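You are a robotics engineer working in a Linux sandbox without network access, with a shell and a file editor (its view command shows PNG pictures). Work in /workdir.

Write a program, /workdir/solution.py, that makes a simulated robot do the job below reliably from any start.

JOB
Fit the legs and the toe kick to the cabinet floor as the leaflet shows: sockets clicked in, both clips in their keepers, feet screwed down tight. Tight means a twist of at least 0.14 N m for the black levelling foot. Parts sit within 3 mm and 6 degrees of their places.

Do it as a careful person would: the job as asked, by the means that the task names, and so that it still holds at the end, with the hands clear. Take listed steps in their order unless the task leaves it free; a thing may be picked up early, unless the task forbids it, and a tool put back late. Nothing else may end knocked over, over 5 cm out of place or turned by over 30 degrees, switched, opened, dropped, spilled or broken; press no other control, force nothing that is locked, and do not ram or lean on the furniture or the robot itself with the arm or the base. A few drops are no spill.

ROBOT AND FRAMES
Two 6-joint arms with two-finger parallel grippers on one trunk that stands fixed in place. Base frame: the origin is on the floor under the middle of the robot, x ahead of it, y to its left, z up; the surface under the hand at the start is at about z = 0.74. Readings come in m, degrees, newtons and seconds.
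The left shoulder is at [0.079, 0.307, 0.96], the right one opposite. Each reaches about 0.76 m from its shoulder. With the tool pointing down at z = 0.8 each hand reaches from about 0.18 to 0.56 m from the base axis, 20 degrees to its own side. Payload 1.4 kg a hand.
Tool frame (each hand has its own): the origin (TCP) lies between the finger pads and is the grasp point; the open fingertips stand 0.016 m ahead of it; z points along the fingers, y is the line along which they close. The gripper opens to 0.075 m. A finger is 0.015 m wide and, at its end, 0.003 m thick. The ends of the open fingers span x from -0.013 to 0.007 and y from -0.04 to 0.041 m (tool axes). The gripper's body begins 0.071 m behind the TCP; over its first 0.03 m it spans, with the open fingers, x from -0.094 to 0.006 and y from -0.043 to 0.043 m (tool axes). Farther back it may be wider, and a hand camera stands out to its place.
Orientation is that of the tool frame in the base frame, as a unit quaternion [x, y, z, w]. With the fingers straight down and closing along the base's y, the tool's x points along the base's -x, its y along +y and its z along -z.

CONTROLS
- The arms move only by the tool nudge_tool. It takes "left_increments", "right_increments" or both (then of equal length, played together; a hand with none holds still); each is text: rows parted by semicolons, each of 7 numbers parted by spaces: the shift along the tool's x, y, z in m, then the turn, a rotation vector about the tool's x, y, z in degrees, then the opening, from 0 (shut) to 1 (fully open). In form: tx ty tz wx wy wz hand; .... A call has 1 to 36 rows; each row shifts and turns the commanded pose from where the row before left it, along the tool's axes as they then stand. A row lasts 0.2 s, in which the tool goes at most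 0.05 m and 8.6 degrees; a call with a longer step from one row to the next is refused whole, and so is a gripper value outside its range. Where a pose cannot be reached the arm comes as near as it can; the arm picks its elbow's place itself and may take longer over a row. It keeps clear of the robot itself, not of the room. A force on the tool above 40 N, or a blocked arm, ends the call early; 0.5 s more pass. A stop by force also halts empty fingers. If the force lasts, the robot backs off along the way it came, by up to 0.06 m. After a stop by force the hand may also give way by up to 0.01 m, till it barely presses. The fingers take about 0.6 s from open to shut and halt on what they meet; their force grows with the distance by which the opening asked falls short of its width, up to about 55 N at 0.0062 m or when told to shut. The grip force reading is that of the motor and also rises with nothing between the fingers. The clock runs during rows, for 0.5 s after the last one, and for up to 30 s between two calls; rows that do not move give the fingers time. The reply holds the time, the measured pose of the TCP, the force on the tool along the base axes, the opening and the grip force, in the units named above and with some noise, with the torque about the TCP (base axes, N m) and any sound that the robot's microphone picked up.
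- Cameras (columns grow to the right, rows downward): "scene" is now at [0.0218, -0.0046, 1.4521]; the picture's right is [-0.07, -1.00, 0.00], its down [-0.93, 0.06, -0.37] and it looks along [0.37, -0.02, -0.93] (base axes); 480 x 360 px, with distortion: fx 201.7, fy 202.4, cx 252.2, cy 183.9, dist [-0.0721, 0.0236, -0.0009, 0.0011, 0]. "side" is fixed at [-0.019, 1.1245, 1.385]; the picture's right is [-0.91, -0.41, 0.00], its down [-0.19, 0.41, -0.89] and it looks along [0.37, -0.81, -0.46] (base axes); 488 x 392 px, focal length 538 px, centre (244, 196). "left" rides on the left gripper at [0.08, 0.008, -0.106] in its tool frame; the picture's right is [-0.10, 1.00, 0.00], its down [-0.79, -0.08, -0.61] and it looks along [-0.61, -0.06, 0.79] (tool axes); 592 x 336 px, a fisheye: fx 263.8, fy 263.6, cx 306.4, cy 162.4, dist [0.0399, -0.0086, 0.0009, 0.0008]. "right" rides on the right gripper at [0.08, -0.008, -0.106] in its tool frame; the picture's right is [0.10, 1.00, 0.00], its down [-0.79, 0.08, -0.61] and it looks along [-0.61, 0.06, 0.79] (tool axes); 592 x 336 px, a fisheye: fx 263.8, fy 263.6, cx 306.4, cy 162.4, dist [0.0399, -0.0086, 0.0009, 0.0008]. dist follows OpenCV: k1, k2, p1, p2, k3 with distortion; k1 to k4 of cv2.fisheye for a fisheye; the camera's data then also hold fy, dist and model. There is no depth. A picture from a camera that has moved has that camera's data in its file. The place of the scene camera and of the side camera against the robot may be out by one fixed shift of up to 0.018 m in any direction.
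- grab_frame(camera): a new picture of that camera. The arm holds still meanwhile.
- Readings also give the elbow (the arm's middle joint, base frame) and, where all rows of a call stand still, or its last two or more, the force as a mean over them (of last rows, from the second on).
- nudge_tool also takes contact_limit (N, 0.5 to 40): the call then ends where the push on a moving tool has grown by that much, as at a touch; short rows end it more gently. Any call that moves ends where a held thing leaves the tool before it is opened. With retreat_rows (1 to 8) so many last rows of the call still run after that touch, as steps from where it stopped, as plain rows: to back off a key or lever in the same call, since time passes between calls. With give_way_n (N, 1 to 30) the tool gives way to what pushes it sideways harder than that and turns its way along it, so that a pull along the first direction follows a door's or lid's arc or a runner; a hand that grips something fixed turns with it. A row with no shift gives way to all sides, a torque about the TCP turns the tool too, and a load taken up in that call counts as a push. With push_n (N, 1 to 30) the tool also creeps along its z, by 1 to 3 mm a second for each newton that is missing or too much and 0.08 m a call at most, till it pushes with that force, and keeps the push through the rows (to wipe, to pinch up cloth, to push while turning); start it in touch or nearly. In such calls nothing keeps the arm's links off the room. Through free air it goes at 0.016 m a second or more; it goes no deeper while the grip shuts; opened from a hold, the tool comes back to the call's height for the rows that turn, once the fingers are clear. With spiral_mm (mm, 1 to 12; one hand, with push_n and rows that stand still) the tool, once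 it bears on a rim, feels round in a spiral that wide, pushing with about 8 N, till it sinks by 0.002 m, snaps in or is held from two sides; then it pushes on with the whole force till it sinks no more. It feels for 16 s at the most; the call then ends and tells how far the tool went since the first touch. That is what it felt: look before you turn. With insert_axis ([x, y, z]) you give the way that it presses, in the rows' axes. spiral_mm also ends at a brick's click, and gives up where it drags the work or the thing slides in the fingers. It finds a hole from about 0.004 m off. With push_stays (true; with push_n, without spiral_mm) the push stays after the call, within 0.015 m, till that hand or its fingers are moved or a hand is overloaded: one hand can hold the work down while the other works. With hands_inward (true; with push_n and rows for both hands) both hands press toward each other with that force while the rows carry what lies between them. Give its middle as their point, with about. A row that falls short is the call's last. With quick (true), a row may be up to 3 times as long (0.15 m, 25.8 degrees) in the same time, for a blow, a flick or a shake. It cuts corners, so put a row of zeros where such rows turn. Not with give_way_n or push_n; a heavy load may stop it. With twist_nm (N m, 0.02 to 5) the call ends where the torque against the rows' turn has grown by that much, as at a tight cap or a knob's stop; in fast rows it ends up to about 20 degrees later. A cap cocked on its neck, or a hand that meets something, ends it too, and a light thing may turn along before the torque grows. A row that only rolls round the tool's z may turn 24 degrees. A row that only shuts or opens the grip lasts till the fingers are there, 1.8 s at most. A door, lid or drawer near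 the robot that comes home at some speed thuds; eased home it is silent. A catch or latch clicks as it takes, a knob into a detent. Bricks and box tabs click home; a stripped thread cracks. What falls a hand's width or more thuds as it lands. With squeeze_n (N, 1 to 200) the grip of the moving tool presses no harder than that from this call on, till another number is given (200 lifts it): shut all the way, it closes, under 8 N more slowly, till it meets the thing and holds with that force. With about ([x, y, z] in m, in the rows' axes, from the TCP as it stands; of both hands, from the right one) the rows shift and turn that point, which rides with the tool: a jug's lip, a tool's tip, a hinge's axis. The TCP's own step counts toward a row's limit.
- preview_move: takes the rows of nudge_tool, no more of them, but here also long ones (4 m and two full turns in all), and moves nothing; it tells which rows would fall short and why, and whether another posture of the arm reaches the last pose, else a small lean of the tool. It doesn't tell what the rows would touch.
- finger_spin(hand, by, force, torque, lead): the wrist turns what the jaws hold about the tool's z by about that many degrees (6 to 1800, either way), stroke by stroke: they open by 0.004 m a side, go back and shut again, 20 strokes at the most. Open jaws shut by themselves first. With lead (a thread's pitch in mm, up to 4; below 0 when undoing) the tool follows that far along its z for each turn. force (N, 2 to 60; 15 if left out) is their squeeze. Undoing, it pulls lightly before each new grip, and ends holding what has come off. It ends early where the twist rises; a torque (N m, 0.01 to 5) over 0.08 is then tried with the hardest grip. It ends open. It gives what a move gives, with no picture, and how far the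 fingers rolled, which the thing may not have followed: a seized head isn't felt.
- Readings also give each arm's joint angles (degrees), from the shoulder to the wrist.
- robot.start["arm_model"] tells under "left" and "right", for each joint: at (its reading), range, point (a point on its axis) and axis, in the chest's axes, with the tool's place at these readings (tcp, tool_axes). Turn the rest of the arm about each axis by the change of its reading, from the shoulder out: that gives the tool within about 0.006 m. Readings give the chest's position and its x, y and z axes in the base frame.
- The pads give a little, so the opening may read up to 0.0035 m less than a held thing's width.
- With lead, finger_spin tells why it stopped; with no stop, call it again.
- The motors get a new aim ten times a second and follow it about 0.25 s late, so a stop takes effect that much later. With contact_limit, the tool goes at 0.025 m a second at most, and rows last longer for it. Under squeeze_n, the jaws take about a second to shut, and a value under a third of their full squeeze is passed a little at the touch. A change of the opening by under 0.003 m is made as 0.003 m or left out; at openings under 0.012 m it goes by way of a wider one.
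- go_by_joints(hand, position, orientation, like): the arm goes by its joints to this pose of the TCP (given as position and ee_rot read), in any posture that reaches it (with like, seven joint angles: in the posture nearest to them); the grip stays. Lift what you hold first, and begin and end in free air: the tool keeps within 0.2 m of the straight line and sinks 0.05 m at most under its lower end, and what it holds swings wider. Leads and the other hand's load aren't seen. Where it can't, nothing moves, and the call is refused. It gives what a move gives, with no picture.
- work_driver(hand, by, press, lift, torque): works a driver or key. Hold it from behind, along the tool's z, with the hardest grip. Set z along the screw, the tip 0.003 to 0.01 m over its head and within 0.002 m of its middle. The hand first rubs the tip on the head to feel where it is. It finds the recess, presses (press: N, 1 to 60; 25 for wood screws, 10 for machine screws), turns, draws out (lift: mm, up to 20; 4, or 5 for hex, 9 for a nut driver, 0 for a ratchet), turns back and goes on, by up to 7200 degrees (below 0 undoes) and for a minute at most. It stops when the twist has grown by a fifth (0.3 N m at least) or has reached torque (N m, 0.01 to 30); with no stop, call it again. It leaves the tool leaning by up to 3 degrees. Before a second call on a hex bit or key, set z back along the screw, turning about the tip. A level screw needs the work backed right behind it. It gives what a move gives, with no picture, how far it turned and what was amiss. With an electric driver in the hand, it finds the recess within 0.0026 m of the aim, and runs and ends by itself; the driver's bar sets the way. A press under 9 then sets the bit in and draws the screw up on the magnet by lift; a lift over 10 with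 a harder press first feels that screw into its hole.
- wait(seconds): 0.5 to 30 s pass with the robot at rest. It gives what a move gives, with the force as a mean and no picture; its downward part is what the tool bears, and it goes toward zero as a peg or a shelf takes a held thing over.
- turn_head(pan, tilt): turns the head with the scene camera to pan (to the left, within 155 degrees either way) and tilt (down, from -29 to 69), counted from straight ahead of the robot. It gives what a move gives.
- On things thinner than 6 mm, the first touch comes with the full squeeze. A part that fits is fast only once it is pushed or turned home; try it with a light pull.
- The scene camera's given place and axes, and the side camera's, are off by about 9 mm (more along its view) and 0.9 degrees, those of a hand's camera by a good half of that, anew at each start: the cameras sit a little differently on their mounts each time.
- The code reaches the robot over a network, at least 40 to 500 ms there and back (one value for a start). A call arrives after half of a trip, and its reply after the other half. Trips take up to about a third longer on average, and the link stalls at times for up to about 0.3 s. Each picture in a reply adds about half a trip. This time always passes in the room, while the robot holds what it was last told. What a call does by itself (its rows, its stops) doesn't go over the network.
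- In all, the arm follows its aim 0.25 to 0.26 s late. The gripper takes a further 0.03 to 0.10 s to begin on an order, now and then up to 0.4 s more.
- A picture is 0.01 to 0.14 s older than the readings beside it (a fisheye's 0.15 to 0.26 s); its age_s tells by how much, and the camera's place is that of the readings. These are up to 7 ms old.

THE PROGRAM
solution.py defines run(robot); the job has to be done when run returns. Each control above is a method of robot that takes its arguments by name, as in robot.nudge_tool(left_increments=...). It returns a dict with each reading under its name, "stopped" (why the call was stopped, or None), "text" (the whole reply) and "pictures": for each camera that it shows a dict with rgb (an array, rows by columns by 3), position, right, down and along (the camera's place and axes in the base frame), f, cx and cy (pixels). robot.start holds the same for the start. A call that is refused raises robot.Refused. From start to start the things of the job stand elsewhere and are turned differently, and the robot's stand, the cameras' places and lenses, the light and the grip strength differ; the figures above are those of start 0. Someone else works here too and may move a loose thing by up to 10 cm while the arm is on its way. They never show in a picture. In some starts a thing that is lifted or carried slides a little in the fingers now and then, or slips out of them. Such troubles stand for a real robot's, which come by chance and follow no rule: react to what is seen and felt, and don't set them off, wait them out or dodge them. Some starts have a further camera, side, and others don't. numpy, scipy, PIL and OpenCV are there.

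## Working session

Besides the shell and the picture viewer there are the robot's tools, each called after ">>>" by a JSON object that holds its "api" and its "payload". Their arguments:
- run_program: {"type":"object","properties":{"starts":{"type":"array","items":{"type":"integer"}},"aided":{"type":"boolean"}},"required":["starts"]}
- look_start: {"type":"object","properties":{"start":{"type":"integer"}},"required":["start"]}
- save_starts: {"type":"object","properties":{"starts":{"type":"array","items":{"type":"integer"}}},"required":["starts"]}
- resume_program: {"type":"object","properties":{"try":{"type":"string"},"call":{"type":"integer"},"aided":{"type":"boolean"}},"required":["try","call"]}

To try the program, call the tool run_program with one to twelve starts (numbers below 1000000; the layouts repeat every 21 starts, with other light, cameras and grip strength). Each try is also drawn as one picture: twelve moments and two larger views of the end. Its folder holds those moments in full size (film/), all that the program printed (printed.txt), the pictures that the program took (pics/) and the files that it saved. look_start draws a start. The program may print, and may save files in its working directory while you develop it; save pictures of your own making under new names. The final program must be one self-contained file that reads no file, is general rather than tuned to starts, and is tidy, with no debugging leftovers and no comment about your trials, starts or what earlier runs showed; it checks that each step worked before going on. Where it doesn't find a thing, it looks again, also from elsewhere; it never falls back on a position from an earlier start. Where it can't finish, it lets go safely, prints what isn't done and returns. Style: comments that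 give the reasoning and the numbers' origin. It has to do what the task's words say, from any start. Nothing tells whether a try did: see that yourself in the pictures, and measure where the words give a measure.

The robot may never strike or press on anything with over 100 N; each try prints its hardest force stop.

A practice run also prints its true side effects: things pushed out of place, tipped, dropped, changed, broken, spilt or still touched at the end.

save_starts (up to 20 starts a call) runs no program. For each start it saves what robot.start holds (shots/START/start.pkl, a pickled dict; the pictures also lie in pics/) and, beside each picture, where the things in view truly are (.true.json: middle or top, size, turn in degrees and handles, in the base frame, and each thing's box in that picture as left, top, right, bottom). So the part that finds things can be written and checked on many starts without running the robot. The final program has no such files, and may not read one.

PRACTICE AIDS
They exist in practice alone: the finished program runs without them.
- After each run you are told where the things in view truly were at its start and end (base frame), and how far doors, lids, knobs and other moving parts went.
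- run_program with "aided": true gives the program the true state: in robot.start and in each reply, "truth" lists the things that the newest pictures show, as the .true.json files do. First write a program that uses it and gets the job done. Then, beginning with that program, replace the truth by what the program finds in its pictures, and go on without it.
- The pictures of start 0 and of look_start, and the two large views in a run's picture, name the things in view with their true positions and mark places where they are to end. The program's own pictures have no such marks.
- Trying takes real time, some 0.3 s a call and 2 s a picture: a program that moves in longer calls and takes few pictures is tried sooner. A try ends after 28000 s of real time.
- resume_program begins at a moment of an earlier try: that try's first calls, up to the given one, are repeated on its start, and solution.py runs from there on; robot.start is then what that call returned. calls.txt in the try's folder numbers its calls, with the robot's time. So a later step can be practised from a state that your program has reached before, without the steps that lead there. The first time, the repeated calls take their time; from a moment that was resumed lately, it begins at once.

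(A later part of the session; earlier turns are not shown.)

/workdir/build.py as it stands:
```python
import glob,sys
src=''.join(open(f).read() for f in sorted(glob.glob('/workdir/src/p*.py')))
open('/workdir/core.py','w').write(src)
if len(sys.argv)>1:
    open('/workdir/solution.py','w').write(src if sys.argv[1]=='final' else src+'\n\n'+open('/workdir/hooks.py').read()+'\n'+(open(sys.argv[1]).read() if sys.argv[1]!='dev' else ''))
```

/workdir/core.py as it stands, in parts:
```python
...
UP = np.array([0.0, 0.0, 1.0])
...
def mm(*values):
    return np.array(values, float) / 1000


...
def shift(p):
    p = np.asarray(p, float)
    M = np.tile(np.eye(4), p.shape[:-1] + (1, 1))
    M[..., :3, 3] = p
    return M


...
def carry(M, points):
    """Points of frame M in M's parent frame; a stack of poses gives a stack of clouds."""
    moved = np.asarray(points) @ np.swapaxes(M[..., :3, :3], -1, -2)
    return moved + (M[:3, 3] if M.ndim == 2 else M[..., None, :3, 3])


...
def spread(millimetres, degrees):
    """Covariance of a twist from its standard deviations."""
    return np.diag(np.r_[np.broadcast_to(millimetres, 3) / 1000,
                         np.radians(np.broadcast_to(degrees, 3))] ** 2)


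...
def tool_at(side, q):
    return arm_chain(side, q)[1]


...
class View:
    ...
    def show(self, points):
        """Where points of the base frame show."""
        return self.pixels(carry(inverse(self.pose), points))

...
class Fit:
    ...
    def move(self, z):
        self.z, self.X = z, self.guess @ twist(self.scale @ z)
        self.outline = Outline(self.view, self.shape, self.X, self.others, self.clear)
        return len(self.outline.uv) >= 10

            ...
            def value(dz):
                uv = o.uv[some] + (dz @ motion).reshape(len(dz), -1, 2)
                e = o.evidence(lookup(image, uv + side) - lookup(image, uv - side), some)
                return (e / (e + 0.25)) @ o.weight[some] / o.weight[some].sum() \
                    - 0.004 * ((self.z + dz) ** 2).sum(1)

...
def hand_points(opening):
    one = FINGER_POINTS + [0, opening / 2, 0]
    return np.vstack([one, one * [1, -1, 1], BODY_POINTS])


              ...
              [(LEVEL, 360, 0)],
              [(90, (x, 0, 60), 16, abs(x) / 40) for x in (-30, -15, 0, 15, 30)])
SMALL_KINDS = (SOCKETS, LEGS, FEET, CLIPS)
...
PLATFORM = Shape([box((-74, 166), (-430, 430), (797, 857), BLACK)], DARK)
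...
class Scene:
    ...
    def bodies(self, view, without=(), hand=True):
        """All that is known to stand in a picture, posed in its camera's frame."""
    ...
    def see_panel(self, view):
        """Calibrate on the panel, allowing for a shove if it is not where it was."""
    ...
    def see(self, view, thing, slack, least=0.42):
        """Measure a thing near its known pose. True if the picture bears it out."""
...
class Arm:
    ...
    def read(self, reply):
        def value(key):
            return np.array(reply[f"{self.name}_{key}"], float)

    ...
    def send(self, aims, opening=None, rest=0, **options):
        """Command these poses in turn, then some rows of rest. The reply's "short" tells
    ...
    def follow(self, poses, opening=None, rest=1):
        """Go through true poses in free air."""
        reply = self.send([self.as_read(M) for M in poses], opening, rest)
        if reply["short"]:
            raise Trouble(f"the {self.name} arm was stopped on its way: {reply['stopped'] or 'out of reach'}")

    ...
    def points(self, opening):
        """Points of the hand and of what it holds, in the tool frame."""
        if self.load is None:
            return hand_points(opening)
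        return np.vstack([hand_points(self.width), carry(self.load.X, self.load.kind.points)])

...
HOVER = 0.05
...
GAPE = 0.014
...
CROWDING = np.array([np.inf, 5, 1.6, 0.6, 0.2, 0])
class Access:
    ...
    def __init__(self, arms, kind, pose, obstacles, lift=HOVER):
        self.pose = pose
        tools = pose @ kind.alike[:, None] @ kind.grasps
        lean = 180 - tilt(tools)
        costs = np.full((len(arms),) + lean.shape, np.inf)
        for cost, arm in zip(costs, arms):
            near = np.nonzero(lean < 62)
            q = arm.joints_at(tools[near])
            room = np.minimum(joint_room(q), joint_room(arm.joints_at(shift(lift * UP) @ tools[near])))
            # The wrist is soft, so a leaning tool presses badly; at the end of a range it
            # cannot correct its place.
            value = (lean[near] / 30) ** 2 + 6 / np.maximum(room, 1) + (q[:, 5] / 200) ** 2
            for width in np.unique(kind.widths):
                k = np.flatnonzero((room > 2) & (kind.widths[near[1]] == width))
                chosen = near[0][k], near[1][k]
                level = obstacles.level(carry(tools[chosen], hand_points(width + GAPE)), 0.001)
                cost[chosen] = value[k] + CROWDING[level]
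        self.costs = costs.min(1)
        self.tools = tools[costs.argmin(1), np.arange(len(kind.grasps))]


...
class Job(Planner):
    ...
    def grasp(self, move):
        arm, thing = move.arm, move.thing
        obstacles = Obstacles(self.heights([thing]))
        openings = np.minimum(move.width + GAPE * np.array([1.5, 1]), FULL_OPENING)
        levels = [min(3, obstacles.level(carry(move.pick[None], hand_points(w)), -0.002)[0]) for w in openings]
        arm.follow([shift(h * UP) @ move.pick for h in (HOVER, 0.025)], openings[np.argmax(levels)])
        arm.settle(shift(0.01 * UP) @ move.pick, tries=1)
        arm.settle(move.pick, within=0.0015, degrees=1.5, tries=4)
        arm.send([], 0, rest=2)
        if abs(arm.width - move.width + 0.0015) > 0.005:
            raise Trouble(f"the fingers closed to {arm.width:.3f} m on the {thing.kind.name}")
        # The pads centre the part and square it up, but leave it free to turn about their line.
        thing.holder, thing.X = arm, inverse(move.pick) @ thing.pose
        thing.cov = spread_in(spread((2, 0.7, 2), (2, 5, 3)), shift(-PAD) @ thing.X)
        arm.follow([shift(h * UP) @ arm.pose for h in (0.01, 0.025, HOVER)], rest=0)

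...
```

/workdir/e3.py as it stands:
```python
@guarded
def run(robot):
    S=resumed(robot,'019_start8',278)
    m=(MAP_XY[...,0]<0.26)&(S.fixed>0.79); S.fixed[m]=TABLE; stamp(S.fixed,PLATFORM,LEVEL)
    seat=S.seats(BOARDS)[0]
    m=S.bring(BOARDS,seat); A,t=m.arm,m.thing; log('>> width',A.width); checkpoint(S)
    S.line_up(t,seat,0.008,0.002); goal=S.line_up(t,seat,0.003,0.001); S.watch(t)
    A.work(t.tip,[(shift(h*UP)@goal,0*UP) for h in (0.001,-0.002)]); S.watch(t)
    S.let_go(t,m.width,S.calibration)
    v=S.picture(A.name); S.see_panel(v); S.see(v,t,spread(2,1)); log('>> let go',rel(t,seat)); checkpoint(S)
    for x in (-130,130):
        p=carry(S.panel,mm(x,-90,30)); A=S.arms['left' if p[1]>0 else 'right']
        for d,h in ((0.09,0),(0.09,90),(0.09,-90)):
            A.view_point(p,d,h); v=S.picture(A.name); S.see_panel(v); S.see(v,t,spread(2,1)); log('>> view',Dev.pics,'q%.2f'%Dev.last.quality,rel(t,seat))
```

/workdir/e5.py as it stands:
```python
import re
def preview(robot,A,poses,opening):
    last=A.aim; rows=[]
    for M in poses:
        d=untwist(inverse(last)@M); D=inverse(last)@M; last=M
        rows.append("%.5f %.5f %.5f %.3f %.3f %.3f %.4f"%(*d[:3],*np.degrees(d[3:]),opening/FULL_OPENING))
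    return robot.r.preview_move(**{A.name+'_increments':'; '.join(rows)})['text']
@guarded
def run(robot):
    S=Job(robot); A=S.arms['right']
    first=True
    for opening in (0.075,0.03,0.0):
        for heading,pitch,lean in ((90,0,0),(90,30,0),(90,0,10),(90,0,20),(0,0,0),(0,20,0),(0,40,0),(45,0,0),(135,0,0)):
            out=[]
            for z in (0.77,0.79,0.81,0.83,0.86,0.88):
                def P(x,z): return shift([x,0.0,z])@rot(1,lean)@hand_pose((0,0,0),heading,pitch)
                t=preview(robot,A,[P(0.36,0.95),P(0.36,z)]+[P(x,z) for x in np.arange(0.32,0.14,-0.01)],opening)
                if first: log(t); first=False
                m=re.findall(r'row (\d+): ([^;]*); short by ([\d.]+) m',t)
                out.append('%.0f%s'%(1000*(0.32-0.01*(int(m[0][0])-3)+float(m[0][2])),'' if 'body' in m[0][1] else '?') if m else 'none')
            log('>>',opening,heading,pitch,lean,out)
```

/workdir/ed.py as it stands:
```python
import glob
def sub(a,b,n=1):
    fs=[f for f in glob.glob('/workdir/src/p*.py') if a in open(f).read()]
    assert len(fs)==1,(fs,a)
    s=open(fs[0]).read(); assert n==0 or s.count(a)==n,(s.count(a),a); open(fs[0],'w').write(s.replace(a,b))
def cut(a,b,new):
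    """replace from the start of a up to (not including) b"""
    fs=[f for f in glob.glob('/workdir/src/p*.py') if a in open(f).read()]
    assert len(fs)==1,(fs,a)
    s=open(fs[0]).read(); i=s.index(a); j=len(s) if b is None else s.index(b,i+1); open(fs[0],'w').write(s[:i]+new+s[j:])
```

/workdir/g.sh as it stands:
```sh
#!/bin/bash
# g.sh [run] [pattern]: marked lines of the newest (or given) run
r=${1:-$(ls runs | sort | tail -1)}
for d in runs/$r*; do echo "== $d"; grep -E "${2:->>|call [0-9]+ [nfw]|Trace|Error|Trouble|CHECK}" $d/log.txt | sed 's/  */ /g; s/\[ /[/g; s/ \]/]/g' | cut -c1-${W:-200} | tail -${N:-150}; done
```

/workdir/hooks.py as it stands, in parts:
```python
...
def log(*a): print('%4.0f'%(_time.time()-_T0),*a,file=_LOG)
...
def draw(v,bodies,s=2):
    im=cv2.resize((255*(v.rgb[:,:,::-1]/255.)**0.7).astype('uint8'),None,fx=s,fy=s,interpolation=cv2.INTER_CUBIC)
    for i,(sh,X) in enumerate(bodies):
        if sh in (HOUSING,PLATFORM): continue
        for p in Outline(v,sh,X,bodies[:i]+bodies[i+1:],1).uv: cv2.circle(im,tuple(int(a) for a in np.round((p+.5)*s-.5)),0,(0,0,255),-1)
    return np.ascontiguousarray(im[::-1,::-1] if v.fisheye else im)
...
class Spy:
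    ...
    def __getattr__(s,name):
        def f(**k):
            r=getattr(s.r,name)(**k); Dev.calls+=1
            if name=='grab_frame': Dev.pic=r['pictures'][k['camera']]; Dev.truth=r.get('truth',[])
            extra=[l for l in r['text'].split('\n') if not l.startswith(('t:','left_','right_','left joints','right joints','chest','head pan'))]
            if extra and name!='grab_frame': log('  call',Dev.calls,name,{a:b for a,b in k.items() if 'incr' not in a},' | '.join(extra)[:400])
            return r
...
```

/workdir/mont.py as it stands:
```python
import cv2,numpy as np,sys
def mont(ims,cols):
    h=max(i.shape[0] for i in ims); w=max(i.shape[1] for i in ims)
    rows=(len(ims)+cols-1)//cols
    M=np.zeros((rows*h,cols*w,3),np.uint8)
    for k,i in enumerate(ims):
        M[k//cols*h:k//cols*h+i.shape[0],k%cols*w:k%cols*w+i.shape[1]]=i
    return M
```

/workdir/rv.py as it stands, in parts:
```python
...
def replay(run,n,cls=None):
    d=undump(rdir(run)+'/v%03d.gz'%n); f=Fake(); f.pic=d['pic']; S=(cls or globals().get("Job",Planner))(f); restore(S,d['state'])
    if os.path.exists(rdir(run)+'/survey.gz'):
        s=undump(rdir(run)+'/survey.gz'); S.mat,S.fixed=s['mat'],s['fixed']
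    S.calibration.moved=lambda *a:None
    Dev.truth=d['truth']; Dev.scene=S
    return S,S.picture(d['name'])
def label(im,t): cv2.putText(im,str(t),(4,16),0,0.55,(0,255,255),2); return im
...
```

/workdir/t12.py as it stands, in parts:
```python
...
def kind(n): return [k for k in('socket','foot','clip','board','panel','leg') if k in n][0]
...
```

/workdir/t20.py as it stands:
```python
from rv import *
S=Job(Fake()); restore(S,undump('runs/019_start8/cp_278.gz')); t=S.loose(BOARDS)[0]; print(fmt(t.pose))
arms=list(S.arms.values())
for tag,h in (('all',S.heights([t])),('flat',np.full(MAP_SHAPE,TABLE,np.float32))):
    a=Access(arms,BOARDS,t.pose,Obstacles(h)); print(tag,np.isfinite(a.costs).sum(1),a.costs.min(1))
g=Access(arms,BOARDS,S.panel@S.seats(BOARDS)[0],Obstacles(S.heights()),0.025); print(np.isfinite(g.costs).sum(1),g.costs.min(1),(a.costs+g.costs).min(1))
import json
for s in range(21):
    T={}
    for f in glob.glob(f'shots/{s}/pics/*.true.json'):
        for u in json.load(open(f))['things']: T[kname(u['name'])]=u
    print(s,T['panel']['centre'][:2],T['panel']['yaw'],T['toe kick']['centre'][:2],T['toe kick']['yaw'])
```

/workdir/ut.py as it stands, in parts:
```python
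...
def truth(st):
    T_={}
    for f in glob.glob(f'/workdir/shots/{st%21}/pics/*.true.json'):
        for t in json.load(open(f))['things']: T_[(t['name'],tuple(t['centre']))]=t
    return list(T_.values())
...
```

```bash
cd /workdir && python3 - <<'EOF'
s=open('e5.py').read()
s=s.replace("for opening in (0.075,0.03,0.0):","for opening in (0.03,0.0):\n        A.send([],opening,rest=5)")
s=s.replace("((90,0,0),(90,30,0),(90,0,10),(90,0,20),(0,0,0),(0,20,0),(0,40,0),(45,0,0),(135,0,0))","((90,0,0),(90,30,0),(90,-20,0),(90,50,0),(90,0,-10),(0,0,0),(0,-20,0),(60,0,0),(120,0,0))")
s=s.replace("P(0.36,0.95),P(0.36,z)]+[P(x,z) for x in np.arange(0.32,0.14,-0.01)]","P(0.3,0.95),P(0.3,z)]+[P(x,z) for x in np.arange(0.28,0.14,-0.01)]").replace("0.32-0.01","0.28-0.01").replace("if first: log(t); first=False","")
open('e5.py','w').write(s)
EOF
python3 build.py e5.py
```

```text
(no output)
```

>>> {"api": "run_program", "payload": {"starts": [8], "aided": true}}

```text
start 8: the program ran to its end; ended at 29 s after 110 calls; force stops 0; side effects: none; picture: runs/023_start8/film.png
truly, at the start (base frame, m): cabinet floor panel middle [0.403, 0.046, 0.749], turned -87.0 degrees; grey cabinet leg middle [0.653, 0.304, 0.779], turned 82.0 degrees; grey cabinet leg middle [0.483, 0.287, 0.779], turned 0.0 degrees; grey cabinet leg middle [0.315, -0.308, 0.779], turned -42.0 degrees; grey cabinet leg middle [0.583, -0.434, 0.779], turned -74.0 degrees; blue toe kick clip middle [0.476, 0.552, 0.75], turned -121.0 degrees; blue toe kick clip middle [0.653, -0.281, 0.75], turned -158.0 degrees; brown toe kick board middle [0.207, 0.035, 0.782], turned 92.0 degrees; black leg socket middle [0.344, -0.399, 0.756], turned -43.0 degrees; black levelling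 foot middle [0.408, 0.413, 0.76], turned -31.0 degrees; black leg socket middle [0.38, -0.235, 0.759], turned -90.0 degrees; black levelling foot middle [0.565, 0.298, 0.755], turned 109.0 degrees; black leg socket middle [0.235, -0.357, 0.756], turned -167.0 degrees; black levelling foot middle [0.293, 0.301, 0.755], turned -144.0 degrees; black leg socket middle [0.493, -0.409, 0.756], turned 3.0 degrees; black levelling foot middle [0.581, 0.148, 0.755], turned 26.0 degrees
truly, at the end (base frame, m): cabinet floor panel middle [0.403, 0.046, 0.749], turned -87.0 degrees; grey cabinet leg middle [0.653, 0.304, 0.779], turned 82.0 degrees; grey cabinet leg middle [0.483, 0.287, 0.779], turned 0.0 degrees; grey cabinet leg middle [0.315, -0.308, 0.779], turned -42.0 degrees; grey cabinet leg middle [0.583, -0.434, 0.779], turned -74.0 degrees; blue toe kick clip middle [0.476, 0.552, 0.75], turned -121.0 degrees; blue toe kick clip middle [0.653, -0.281, 0.75], turned -158.0 degrees; brown toe kick board middle [0.207, 0.035, 0.782], turned 92.0 degrees; black leg socket middle [0.344, -0.399, 0.756], turned -43.0 degrees; black levelling foot middle [0.408, 0.413, 0.76], turned -31.0 degrees; black leg socket middle [0.38, -0.235, 0.759], turned -90.0 degrees; black levelling foot middle [0.565, 0.298, 0.755], turned 109.0 degrees; black leg socket middle [0.235, -0.357, 0.756], turned -167.0 degrees; black levelling foot middle [0.293, 0.301, 0.755], turned -144.0 degrees; black leg socket middle [0.493, -0.409, 0.756], turned 3.0 degrees; black levelling foot middle [0.581, 0.148, 0.755], turned 26.0 degrees
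```

```bash
cd /workdir && cat runs/023*/log.txt | cut -c1-900; python3 t20.py 2>&1 | tail -30
```

```text
   2 >> 0.03 90 0 0 ['208', '205', '201', '194', '185', 'none']
   3 >> 0.03 90 30 0 ['205', '205', '205', '196', '185', 'none']
   4 >> 0.03 90 -20 0 ['383?', '383?', '383?', '383?', '383?', '383?']
   5 >> 0.03 90 50 0 ['205', '205', '205', '202', '185', 'none']
   7 >> 0.03 90 0 -10 ['222', '219', '214', '200', '184', 'none']
   7 >> 0.03 0 0 0 ['172', '172', '172', '172', '172', 'none']
   9 >> 0.03 0 -20 0 ['361?', '361?', '361?', '361?', '361?', '361?']
  10 >> 0.03 60 0 0 ['204', '203', '200', '193', '185', 'none']
  11 >> 0.03 120 0 0 ['245', '245', '234', '212', '189', 'none']
  13 >> 0.0 90 0 0 ['208', '202', '185', '178', '169', 'none']
  14 >> 0.0 90 30 0 ['202', '202', '189', '180', '169', 'none']
  15 >> 0.0 90 -20 0 ['383?', '383?', '383?', '383?', '383?', '383?']
  16 >> 0.0 90 50 0 ['204', '202', '202', '186', '169', 'none']
  17 >> 0.0 90 0 -10 ['222', '219', '195', '183', '168', 'none']
  18 >> 0.0 0 0 0 ['172', '172', '172', '172', '172', 'none']
  19 >> 0.0 0 -20 0 ['361?', '361?', '361?', '361?', '361?', '361?']
  20 >> 0.0 60 0 0 ['199', '199', '187', '178', '171', 'none']
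  22 >> 0.0 120 0 0 ['245', '232', '221', '196', '175', 'none']
[213.4  37.8 737.9] [-0.9 -0.  91.7]
all [0 0] [inf inf]
flat [48 42] [0.2 0.2]
[45 38] [0.2 0.3] [inf inf]
0 [0.513, -0.071] -95.0 [0.307, -0.008] -93.0
1 [0.448, 0.055] -86.0 [0.255, 0.093] -90.0
2 [0.414, 0.094] 90.0 [0.217, 0.145] -80.0
3 [0.46, 0.04] -90.0 [0.256, 0.048] 82.0
4 [0.47, -0.078] -92.0 [0.264, 0.043] 81.0
5 [0.514, 0.037] -91.0 [0.308, -0.136] 96.0
6 [0.449, 0.066] -84.0 [0.251, 0.051] -86.0
7 [0.466, -0.081] -89.0 [0.283, 0.071] -94.0
8 [0.403, 0.046] -87.0 [0.207, 0.035] 92.0
9 [0.489, -0.064] -93.0 [0.288, -0.013] -95.0
10 [0.508, 0.037] -94.0 [0.332, 0.145] -92.0
11 [0.418, 0.02] -91.0 [0.237, 0.033] 95.0
12 [0.452, -0.064] 89.0 [0.256, -0.012] -96.0
13 [0.519, 0.038] -92.0 [0.308, 0.133] -94.0
14 [0.525, 0.102] 85.0 [0.319, 0.113] -84.0
15 [0.458, 0.022] -94.0 [0.269, 0.045] -98.0
16 [0.462, -0.073] -85.0 [0.275, 0.079] -84.0
17 [0.41, 0.09] -90.0 [0.244, 0.056] 93.0
18 [0.41, 0.04] -90.0 [0.188, 0.118] -88.0
19 [0.414, -0.046] -90.0 [0.23, 0.058] -91.0
20 [0.541, -0.022] 92.0 [0.302, 0.067] -88.0
```

```bash
cd /workdir && python3 - <<'EOF'
from ed import *
sub('''                level = obstacles.level(carry(tools[chosen], hand_points(width + GAPE)), 0.001)
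                cost[chosen] = value[k] + CROWDING[level]
''','''                hand = hand_points(width + GAPE)
                level = obstacles.level(carry(tools[chosen], hand), 0.001)
                # The robot keeps clear of its platform by its own readings, not by the truth.
                x, _, z = carry(tool_at(arm.side, q[k]), hand).T
                level[((x < PLATFORM.points[:, 0].max() + 0.001) & (z < PLATFORM.points[:, 2].max())).any(0)] = 0
                cost[chosen] = value[k] + CROWDING[level]
''')
sub('''        arm.follow([shift(h * UP) @ move.pick for h in (HOVER, 0.025)], openings[np.argmax(levels)])
''','''        # Near the platform the robot only goes down once the fingers are narrow.
        narrow = move.pick[0, 3] < 0.25
        arm.follow([shift(HOVER * UP) @ move.pick], openings[1 if narrow else np.argmax(levels)])
        arm.follow([shift(0.025 * UP) @ move.pick], rest=0)
''')
sub('''[(90, (x, 0, 60), 16, abs(x) / 40) for x in (-30, -15, 0, 15, 30)])''',
'''[(90, (x, 0, z), 16, abs(x) / 40 + (z - 60) / 60) for x in (-24, -12, 0, 12, 24) for z in (60, 72)])''')
EOF
python3 build.py e3.py
```

```text
(no output)
```

>>> {"api": "resume_program", "payload": {"try": "019_start8", "call": 278, "aided": true}}

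```text
start 8: the program ran to its end; ended at 694 s after 64 calls; force stops 1, the hardest at 50 N; side effects: none; picture: runs/024_start8/film.png
truly, at the start (base frame, m): cabinet floor panel middle [0.403, 0.046, 0.749], turned -87.0 degrees; grey cabinet leg middle [0.653, 0.304, 0.779], turned 82.0 degrees; grey cabinet leg middle [0.483, 0.287, 0.779], turned 0.0 degrees; grey cabinet leg middle [0.315, -0.308, 0.779], turned -42.0 degrees; grey cabinet leg middle [0.583, -0.434, 0.779], turned -74.0 degrees; blue toe kick clip middle [0.476, 0.552, 0.75], turned -121.0 degrees; blue toe kick clip middle [0.653, -0.281, 0.75], turned -158.0 degrees; brown toe kick board middle [0.207, 0.035, 0.782], turned 92.0 degrees; black leg socket middle [0.344, -0.399, 0.756], turned -43.0 degrees; black levelling foot middle [0.408, 0.413, 0.76], turned -31.0 degrees; black leg socket middle [0.38, -0.235, 0.759], turned -90.0 degrees; black levelling foot middle [0.565, 0.298, 0.755], turned 109.0 degrees; black leg socket middle [0.235, -0.357, 0.756], turned -167.0 degrees; black levelling foot middle [0.293, 0.301, 0.755], turned -144.0 degrees; black leg socket middle [0.493, -0.409, 0.756], turned 3.0 degrees; black levelling foot middle [0.581, 0.148, 0.755], turned 26.0 degrees
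truly, at the end (base frame, m): cabinet floor panel middle [0.403, 0.046, 0.749], turned -87.0 degrees; grey cabinet leg middle [0.352, 0.174, 0.803], turned 3.0 degrees; grey cabinet leg middle [0.477, 0.179, 0.803], turned 3.0 degrees; grey cabinet leg middle [0.489, -0.081, 0.803], turned 2.0 degrees; grey cabinet leg middle [0.364, -0.087, 0.803], turned 93.0 degrees; blue toe kick clip middle [0.476, 0.552, 0.75], turned -121.0 degrees; blue toe kick clip middle [0.653, -0.281, 0.75], turned -158.0 degrees; brown toe kick board middle [0.311, 0.042, 0.8], turned -87.0 degrees; black leg socket middle [0.476, 0.179, 0.764], turned -87.0 degrees; black levelling foot middle [0.408, 0.413, 0.76], turned -31.0 degrees; black leg socket middle [0.489, -0.08, 0.764], turned -87.0 degrees; black levelling foot middle [0.565, 0.298, 0.755], turned 109.0 degrees; black leg socket middle [0.352, 0.173, 0.764], turned 93.0 degrees; black levelling foot middle [0.293, 0.301, 0.755], turned -144.0 degrees; black leg socket middle [0.364, -0.086, 0.764], turned 93.0 degrees; black levelling foot middle [0.581, 0.148, 0.755], turned 26.0 degrees
```

```bash
cd /workdir && ./g.sh "" ">>|plan|call [0-9]+ [nfw]|Trace|Error|Trouble|CHECK|see |settle"
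```

```text
== runs/024_start8
 1 plan toe kick [207 38 780] right c7.6 g207 w0.2 lean1 room31 roll24 -> lean0 room10 roll-106 [240 -200 740] STAGE 1.4s
 8 see True q0.78 s0.76 n496 c0.94 [-6.5 -0.9 5.4] [0.6 0.1 -0.1] toe kick [2 -3 4] y-0 t1/0 d0.25
 10 plan toe kick [209 32 786] right c6.5 g167 w0.0 lean1 room32 roll24 -> lean0 room10 roll-107 [240 -200 740] STAGE 1.4s
 12 settle False 1 [-2.3 -3.7 -0.3] [-0.4 0.2 0.]
 12 settle True 1 [0.6 0.2 0.1] [-0.2 0. -0.1]
 24 see True q0.79 s0.78 n125 c0.88 [5.2 -1.5 -1.8] [-1.9 -4.9 -0.6] toe kick [-2 -1 2] y-1 t6/1 d0.20
 24 >> watch 2 q0.79 [242.7 -76.3 6.3] [-2.3 -5.6 -2.3] TRUE [239.9 -73.6 3.5] y-2 t1
 26 settle False 2 [11.1 8.8 2.2] [1.6 -2.3 1.4]
 27 call 293 nudge_tool {} stops so far: 1, the hardest at 50 N | stopped in row 3 (right hand): the force on the tool passed its limit at 50 N (the readings are from after the stop); the commanded po
 27 >> work 293 [245.6 -84.8 -15.4] [-2.7 -1.7 -3.8] F [-1.4 -6.3 16.9] T [0.16, -0.11, -0.05] w15.7
 27 call 294 nudge_tool {} stops so far: 1, the hardest at 50 N
 28 call 295 nudge_tool {} stops so far: 1, the hardest at 50 N
 28 plan toe kick [234 -208 783] right c2.1 g187 w0.0 lean3 room13 roll52 -> lean0 room25 roll36 [303 39 758] final 0.0s
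 31 call 296 nudge_tool {} stops so far: 1, the hardest at 50 N
 32 see False q0.47 s0.47 n294 c0.69 [0. 0. 0.] [0. 0. 0.] toe kick [-4 1 1] y-0 t3/0 d0.20
 32 plan toe kick [234 -208 783] right c1.1 g187 w0.0 lean3 room13 roll52 -> lean0 room25 roll35 [303 39 758] final 0.0s
 33 call 298 nudge_tool {} stops so far: 1, the hardest at 50 N
 34 see False q0.47 s0.46 n292 c0.72 [0. 0. 0.] [0. 0. 0.] toe kick [-4 1 1] y-0 t3/0 d0.20
 35 plan toe kick [234 -208 783] right c1.1 g187 w0.0 lean3 room13 roll52 -> lean0 room25 roll36 [303 39 758] final 0.0s
 35 call 300 nudge_tool {} stops so far: 1, the hardest at 50 N
 36 see False q0.46 s0.46 n290 c0.71 [0. 0. 0.] [0. 0. 0.] toe kick [-4 1 1] y-0 t3/0 d0.20
 37 plan toe kick [234 -208 783] right c1.1 g187 w0.0 lean3 room13 roll52 -> lean0 room25 roll36 [303 39 758] final 0.0s
 37 call 302 nudge_tool {} stops so far: 1, the hardest at 50 N
 39 see True q0.76 s0.62 n468 c0.73 [6.3 3.8 13.2] [0.7 -2.5 -0.2] toe kick [0 -3 14] y-0 t5/0 d0.23
 39 plan toe kick [238 -212 796] right c1.2 g187 w0.0 lean5 room14 roll51 -> lean0 room25 roll35 [303 39 758] final 0.0s
 39 call 304 nudge_tool {} stops so far: 1, the hardest at 50 N
 40 call 305 nudge_tool {} stops so far: 1, the hardest at 50 N
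 40 call 306 nudge_tool {} stops so far: 1, the hardest at 50 N
 40 settle False 1 [-3. -3. 0.7] [-0.4 0.4 -0.2]
 41 call 307 nudge_tool {} stops so far: 1, the hardest at 50 N
 41 settle True 1 [0.2 0.2 -0.4] [-0.1 0.2 0.2]
 41 call 308 nudge_tool {} stops so far: 1, the hardest at 50 N
 42 call 309 nudge_tool {} stops so far: 1, the hardest at 50 N
 45 call 310 nudge_tool {} stops so far: 1, the hardest at 50 N
 45 >> width 0.0157
 45 CHECKPOINT 310
 46 see True q0.76 s0.71 n226 c0.92 [-11.6 0.2 -7.1] [-0.1 11.1 -0.1] toe kick [1 -1 5] y-0 t10/3 d0.21
 46 >> watch 7 q0.76 [-5.2 -6.5 15.3] [-0.7 10.4 0.5] TRUE [3.6 -6.3 9.5] y0 t3
 48 call 312 nudge_tool {} stops so far: 1, the hardest at 50 N
 49 call 313 nudge_tool {} stops so far: 1, the hardest at 50 N
 50 call 314 nudge_tool {} stops so far: 1, the hardest at 50 N
 51 call 315 nudge_tool {} stops so far: 1, the hardest at 50 N
 52 call 316 nudge_tool {} stops so far: 1, the hardest at 50 N
 52 settle False 5 [-0.4 6.3 0.1] [1.5 0.1 -0.3]
 53 see True q0.82 s0.82 n245 c0.86 [-1.5 -0.1 -0.6] [0. 1.3 0.2] toe kick [0 -5 7] y-0 t0/1 d0.21
 53 >> watch 8 q0.82 [3.8 0.1 7.3] [0.1 -0. 0.3] TRUE [1.9 0.8 0.5] y0 t1
 54 call 318 nudge_tool {} stops so far: 1, the hardest at 50 N
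 56 call 319 nudge_tool {} stops so far: 1, the hardest at 50 N
 57 call 320 nudge_tool {} stops so far: 1, the hardest at 50 N
 58 call 321 nudge_tool {} stops so far: 1, the hardest at 50 N
 59 call 322 nudge_tool {} stops so far: 1, the hardest at 50 N
 59 settle False 5 [-1.2 1.9 -1.3] [0.3 0.2 -0.]
 61 see True q0.87 s0.86 n255 c0.82 [1.4 -0.5 1.4] [-0.3 -1.1 0.] toe kick [0 -5 6] y-1 t1/1 d0.21
 61 >> watch 9 q0.87 [3.3 1.6 6.3] [0.1 -1.4 0.1] TRUE [-0. 1.9 0.5] y0 t1
 62 call 324 nudge_tool {} stops so far: 1, the hardest at 50 N
 62 >> work 324 [3. 1.5 5.1] [0.3 -1.4 0.1] F [1.3 4.3 16.] T [0.41, 0.14, -0.08] w15.7
 64 see True q0.88 s0.88 n187 c0.83 [-0.4 -0.2 0.3] [-0.1 0.3 0.] toe kick [0 -5 5] y-1 t1/1 d0.21
 64 >> watch 10 q0.88 [2.6 1.9 5.7] [0.3 -1. 0.1] TRUE [-0. 1.9 0.5] y0 t1
 65 call 326 nudge_tool {} stops so far: 1, the hardest at 50 N
 66 call 327 nudge_tool {} stops so far: 1, the hardest at 50 N
 67 see True q0.91 s0.90 n545 c0.83 [-1.8 1. 3.1] [-0.5 1. -0.] toe kick [1 -2 0] y-1 t1/0 d0.25
 67 >> let go [-1.5 1.9 -0.6] [-0.7 0.3 0.1] TRUE [-0. 1.9 -0.5] y0 t0
 67 CHECKPOINT 328
 70 call 329 nudge_tool {} stops so far: 1, the hardest at 50 N
 71 call 330 nudge_tool {} stops so far: 1, the hardest at 50 N
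 73 see False q0.69 s0.69 n485 c0.55 [0. 0. 0.] [0. 0. 0.] toe kick [1 -2 0] y-1 t1/0 d0.25
 73 >> view 12 q0.69 [-1.5 1.9 -0.6] [-0.7 0.3 0.1] TRUE [-0. 1.9 -0.5] y0 t0
 74 call 332 nudge_tool {} stops so far: 1, the hardest at 50 N
 76 see True q0.75 s0.75 n269 c0.64 [2.5 1.9 0.5] [0.9 0. 0.1] toe kick [2 -4 0] y-1 t0/0 d0.27
 76 >> view 13 q0.75 [1. 3.7 -0.2] [0.2 0.3 0.2] TRUE [-0. 1.9 -0.5] y0 t0
 78 call 334 nudge_tool {} stops so far: 1, the hardest at 50 N
 79 see True q0.82 s0.80 n497 c0.80 [-0.2 -0.8 -3.3] [-0.5 -1.7 0.2] toe kick [2 -2 -3] y-0 t1/0 d0.33
 79 >> view 14 q0.82 [0.8 2.9 -3.5] [-0.2 -1.4 0.4] TRUE [-0. 1.9 -0.5] y0 t0
 82 call 336 nudge_tool {} stops so far: 1, the hardest at 50 N
 84 call 337 nudge_tool {} stops so far: 1, the hardest at 50 N
 85 see True q0.81 s0.80 n340 c0.81 [-2.4 0.4 2.2] [-0. 1.4 -0.3] toe kick [2 -1 -1] y-1 t0/0 d0.35
 85 >> view 15 q0.81 [-1.7 3.3 -1.3] [-0.3 -0. 0.1] TRUE [-0. 1.9 -0.5] y0 t0
 87 call 339 nudge_tool {} stops so far: 1, the hardest at 50 N
 88 see True q0.83 s0.82 n528 c0.90 [-0. -0.1 -0.2] [0.6 0.6 -0.2] toe kick [1 -2 -1] y-1 t1/0 d0.34
 88 >> view 16 q0.83 [-1.7 3.3 -1.5] [0.4 0.6 -0.1] TRUE [-0. 1.9 -0.5] y0 t0
 91 call 341 nudge_tool {} stops so far: 1, the hardest at 50 N
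 92 see False q0.68 s0.67 n291 c0.57 [0. 0. 0.] [0. 0. 0.] toe kick [1 -2 -1] y-1 t1/0 d0.34
 92 >> view 17 q0.68 [-1.7 3.3 -1.5] [0.4 0.6 -0.1] TRUE [-0. 1.9 -0.5] y0 t0
```

```bash
cd /workdir && sed -i "s/'chest','head pan'))\]/'chest','head pan','stops so far'))]/" hooks.py && S=1.1 python3 rv.py 024 2 3 6 7 9 11
```

```text
(no output)
```

View /workdir/tmp/a.png

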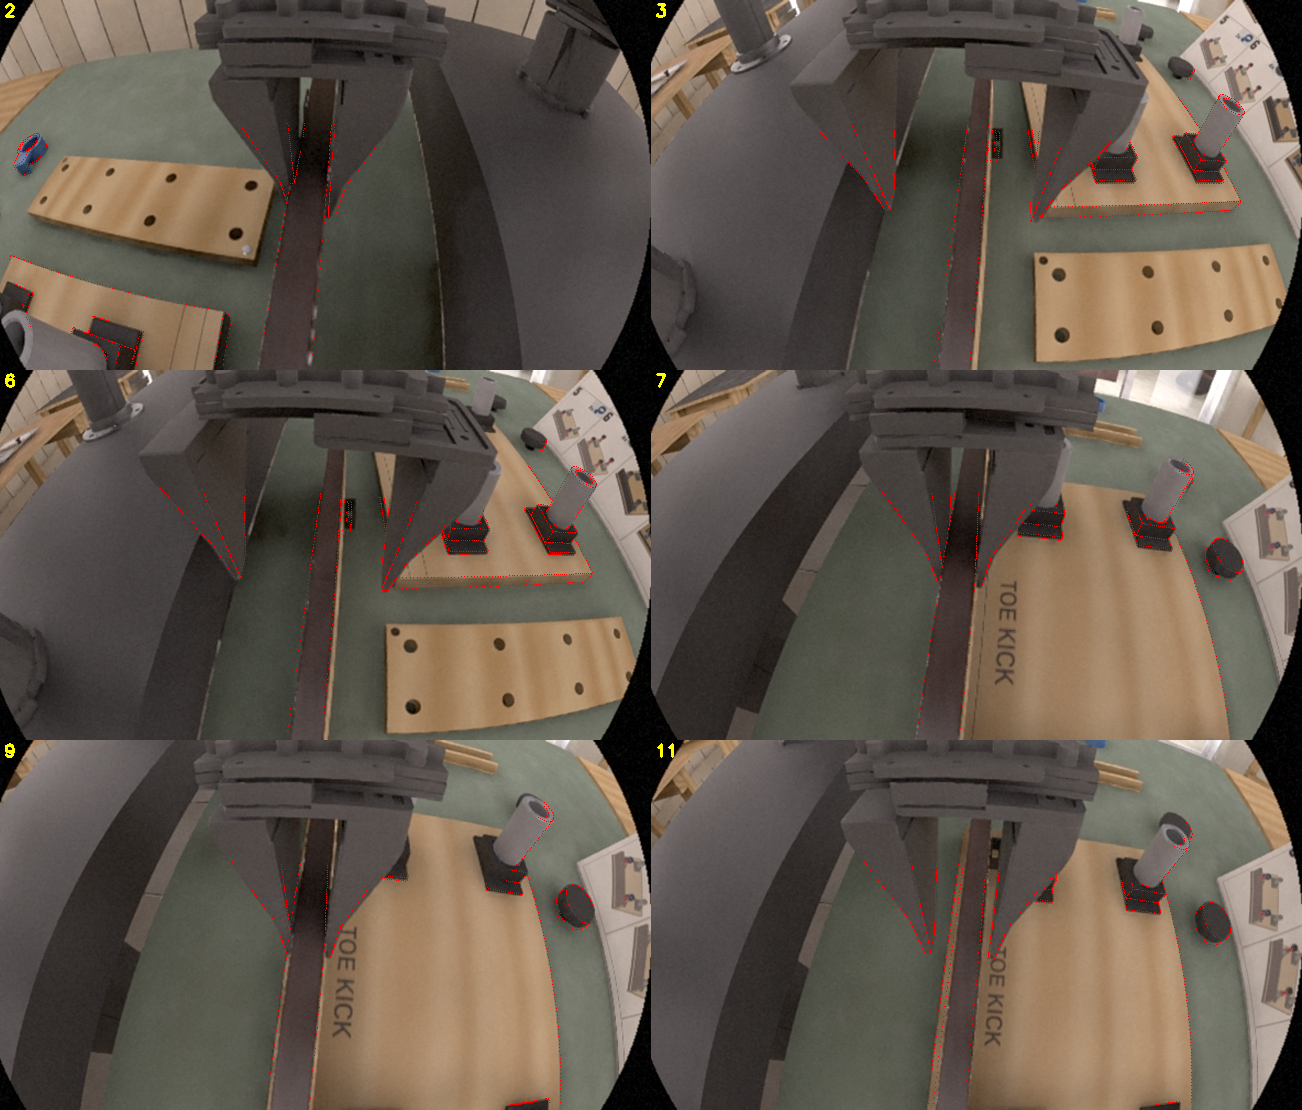

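```bash
cd /workdir && S=1.1 python3 rv.py 024 12 13 14 15 16 17
```

```text
(no output)
```

View /workdir/tmp/a.png

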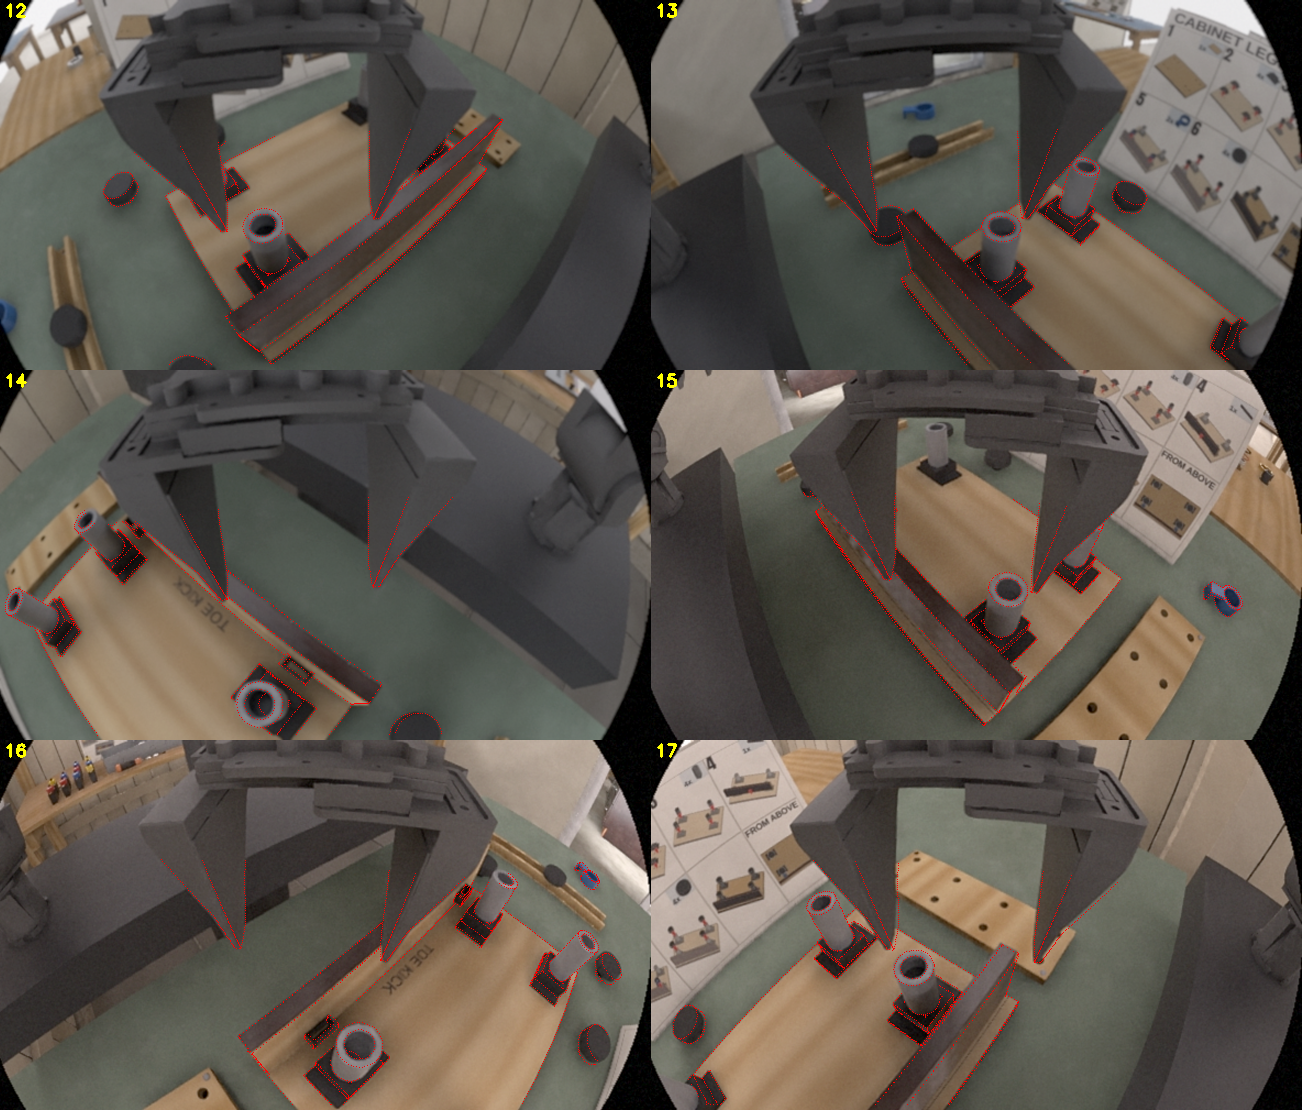

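```bash
cd /workdir && cat > zc.py <<'EOF'
# zoomed crops around a panel-frame point: zc.py run n:x,y,z ... ; env R (half px), S
from rv import *
log=lambda *a:None
run=sys.argv[1]; ims=[]; R=int(os.environ.get('R',32)); s=int(os.environ.get('S',5))
for a in sys.argv[2:]:
    n,p=a.split(':'); S,v=replay(run,int(n)); S.see_panel(v)
    for t in S.things:
        if t.holder is S.arms.get(v.name) or (os.environ.get('SEE') and t.kind.name in os.environ['SEE'] and t.holder is S.calibration): S.see(v,t,spread(2,1))
    u=v.show(carry(S.panel,mm(*map(float,p.split(','))))); u=v.size-1-u if v.fisheye else u
    for b in ([],S.bodies(v))[:int(os.environ.get('B',2))]:
        im=cv2.copyMakeBorder(draw(v,b,s),*[R*s]*4,0); x,y=(np.clip(u,0,v.size-1)*s).astype(int); ims.append(label(np.ascontiguousarray(im[y:y+2*R*s,x:x+2*R*s]),n))
cv2.imwrite('/workdir/tmp/a.png',mont(ims,int(os.environ.get('C',4))))
EOF
SEE="toe kick" python3 zc.py 024 14:-130,-85,25 16:130,-85,25 12:-180,-110,10 2:170,-115,0 11:-130,-85,25 17:130,-100,60
```

```text
   0   learn panel_in q0.95 s0.95 n85 [-0.4 -0.7 -0.3] [-0.1  0.1 -0.1] off [-0.2  0.5  0.3 -3.5  0.5 -2. ] panel err [ 0.4 -3.2 -0.2] -0.7
   0   see True q0.82 s0.80 n497 c0.80 [-0.2 -0.8 -3.3] [-0.5 -1.7  0.2] toe kick [ 2 -2 -3] y-0 t1/0 d0.33
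   1   learn panel_in q0.95 s0.95 n98 [-1.2 -0.7  0.8] [-0.1  0.2  0.1] off [ 0.2  0.9  0.4  0.7 -2.4 -1. ] panel err [ 0.4 -3.2 -0.2] -0.7
   1   see True q0.83 s0.82 n528 c0.90 [-0.  -0.1 -0.2] [ 0.6  0.6 -0.2] toe kick [ 1 -2 -1] y-1 t1/0 d0.34
   1   learn panel_in q0.76 s0.76 n414 [-0.2 -0.5 -0.2] [-0.1  0.   0. ] off [-0.2  0.5  0.3 -3.5  0.5 -2. ] panel err [ 0.3 -3.2 -0.2] -0.7
   1   see False q0.69 s0.69 n485 c0.55 [0. 0. 0.] [0. 0. 0.] toe kick [ 1 -2  0] y-1 t1/0 d0.25
   2   learn panel_in q0.80 s0.80 n148 [-0.7 -2.1 -1.4] [-0.3  0.   0.1] off [ 0.2  0.7  0.4  0.6 -2.4 -1.1] panel err [ 0.3 -3.2 -0.2] -0.8
   2   see True q0.81 s0.80 n170 c0.91 [ 3.6  0.5 -3.2] [-0.7 -3.6 -0.4] toe kick [-1 -1  1] y-1 t4/1 d0.20
   2   learn panel_in q0.93 s0.91 n323 [-0.6 -0.3  2.3] [0.1 0.1 0.2] off [ 0.1  0.9  0.4  0.4 -2.4 -0.9] panel err [ 0.3 -3.2 -0.2] -0.7
   2   see True q0.91 s0.90 n545 c0.83 [-1.8  1.   3.1] [-0.5  1.  -0. ] toe kick [ 1 -2  0] y-1 t1/0 d0.25
   3   learn panel_in q0.85 s0.84 n267 [ 0.8  0.3 -1.1] [-0.1 -0.1 -0.2] off [ 0.2  0.8  0.3  0.7 -2.2 -0.8] panel err [ 0.4 -3.2 -0.2] -0.7
   3   see False q0.68 s0.67 n291 c0.57 [0. 0. 0.] [0. 0. 0.] toe kick [ 1 -2 -1] y-1 t1/0 d0.34
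```

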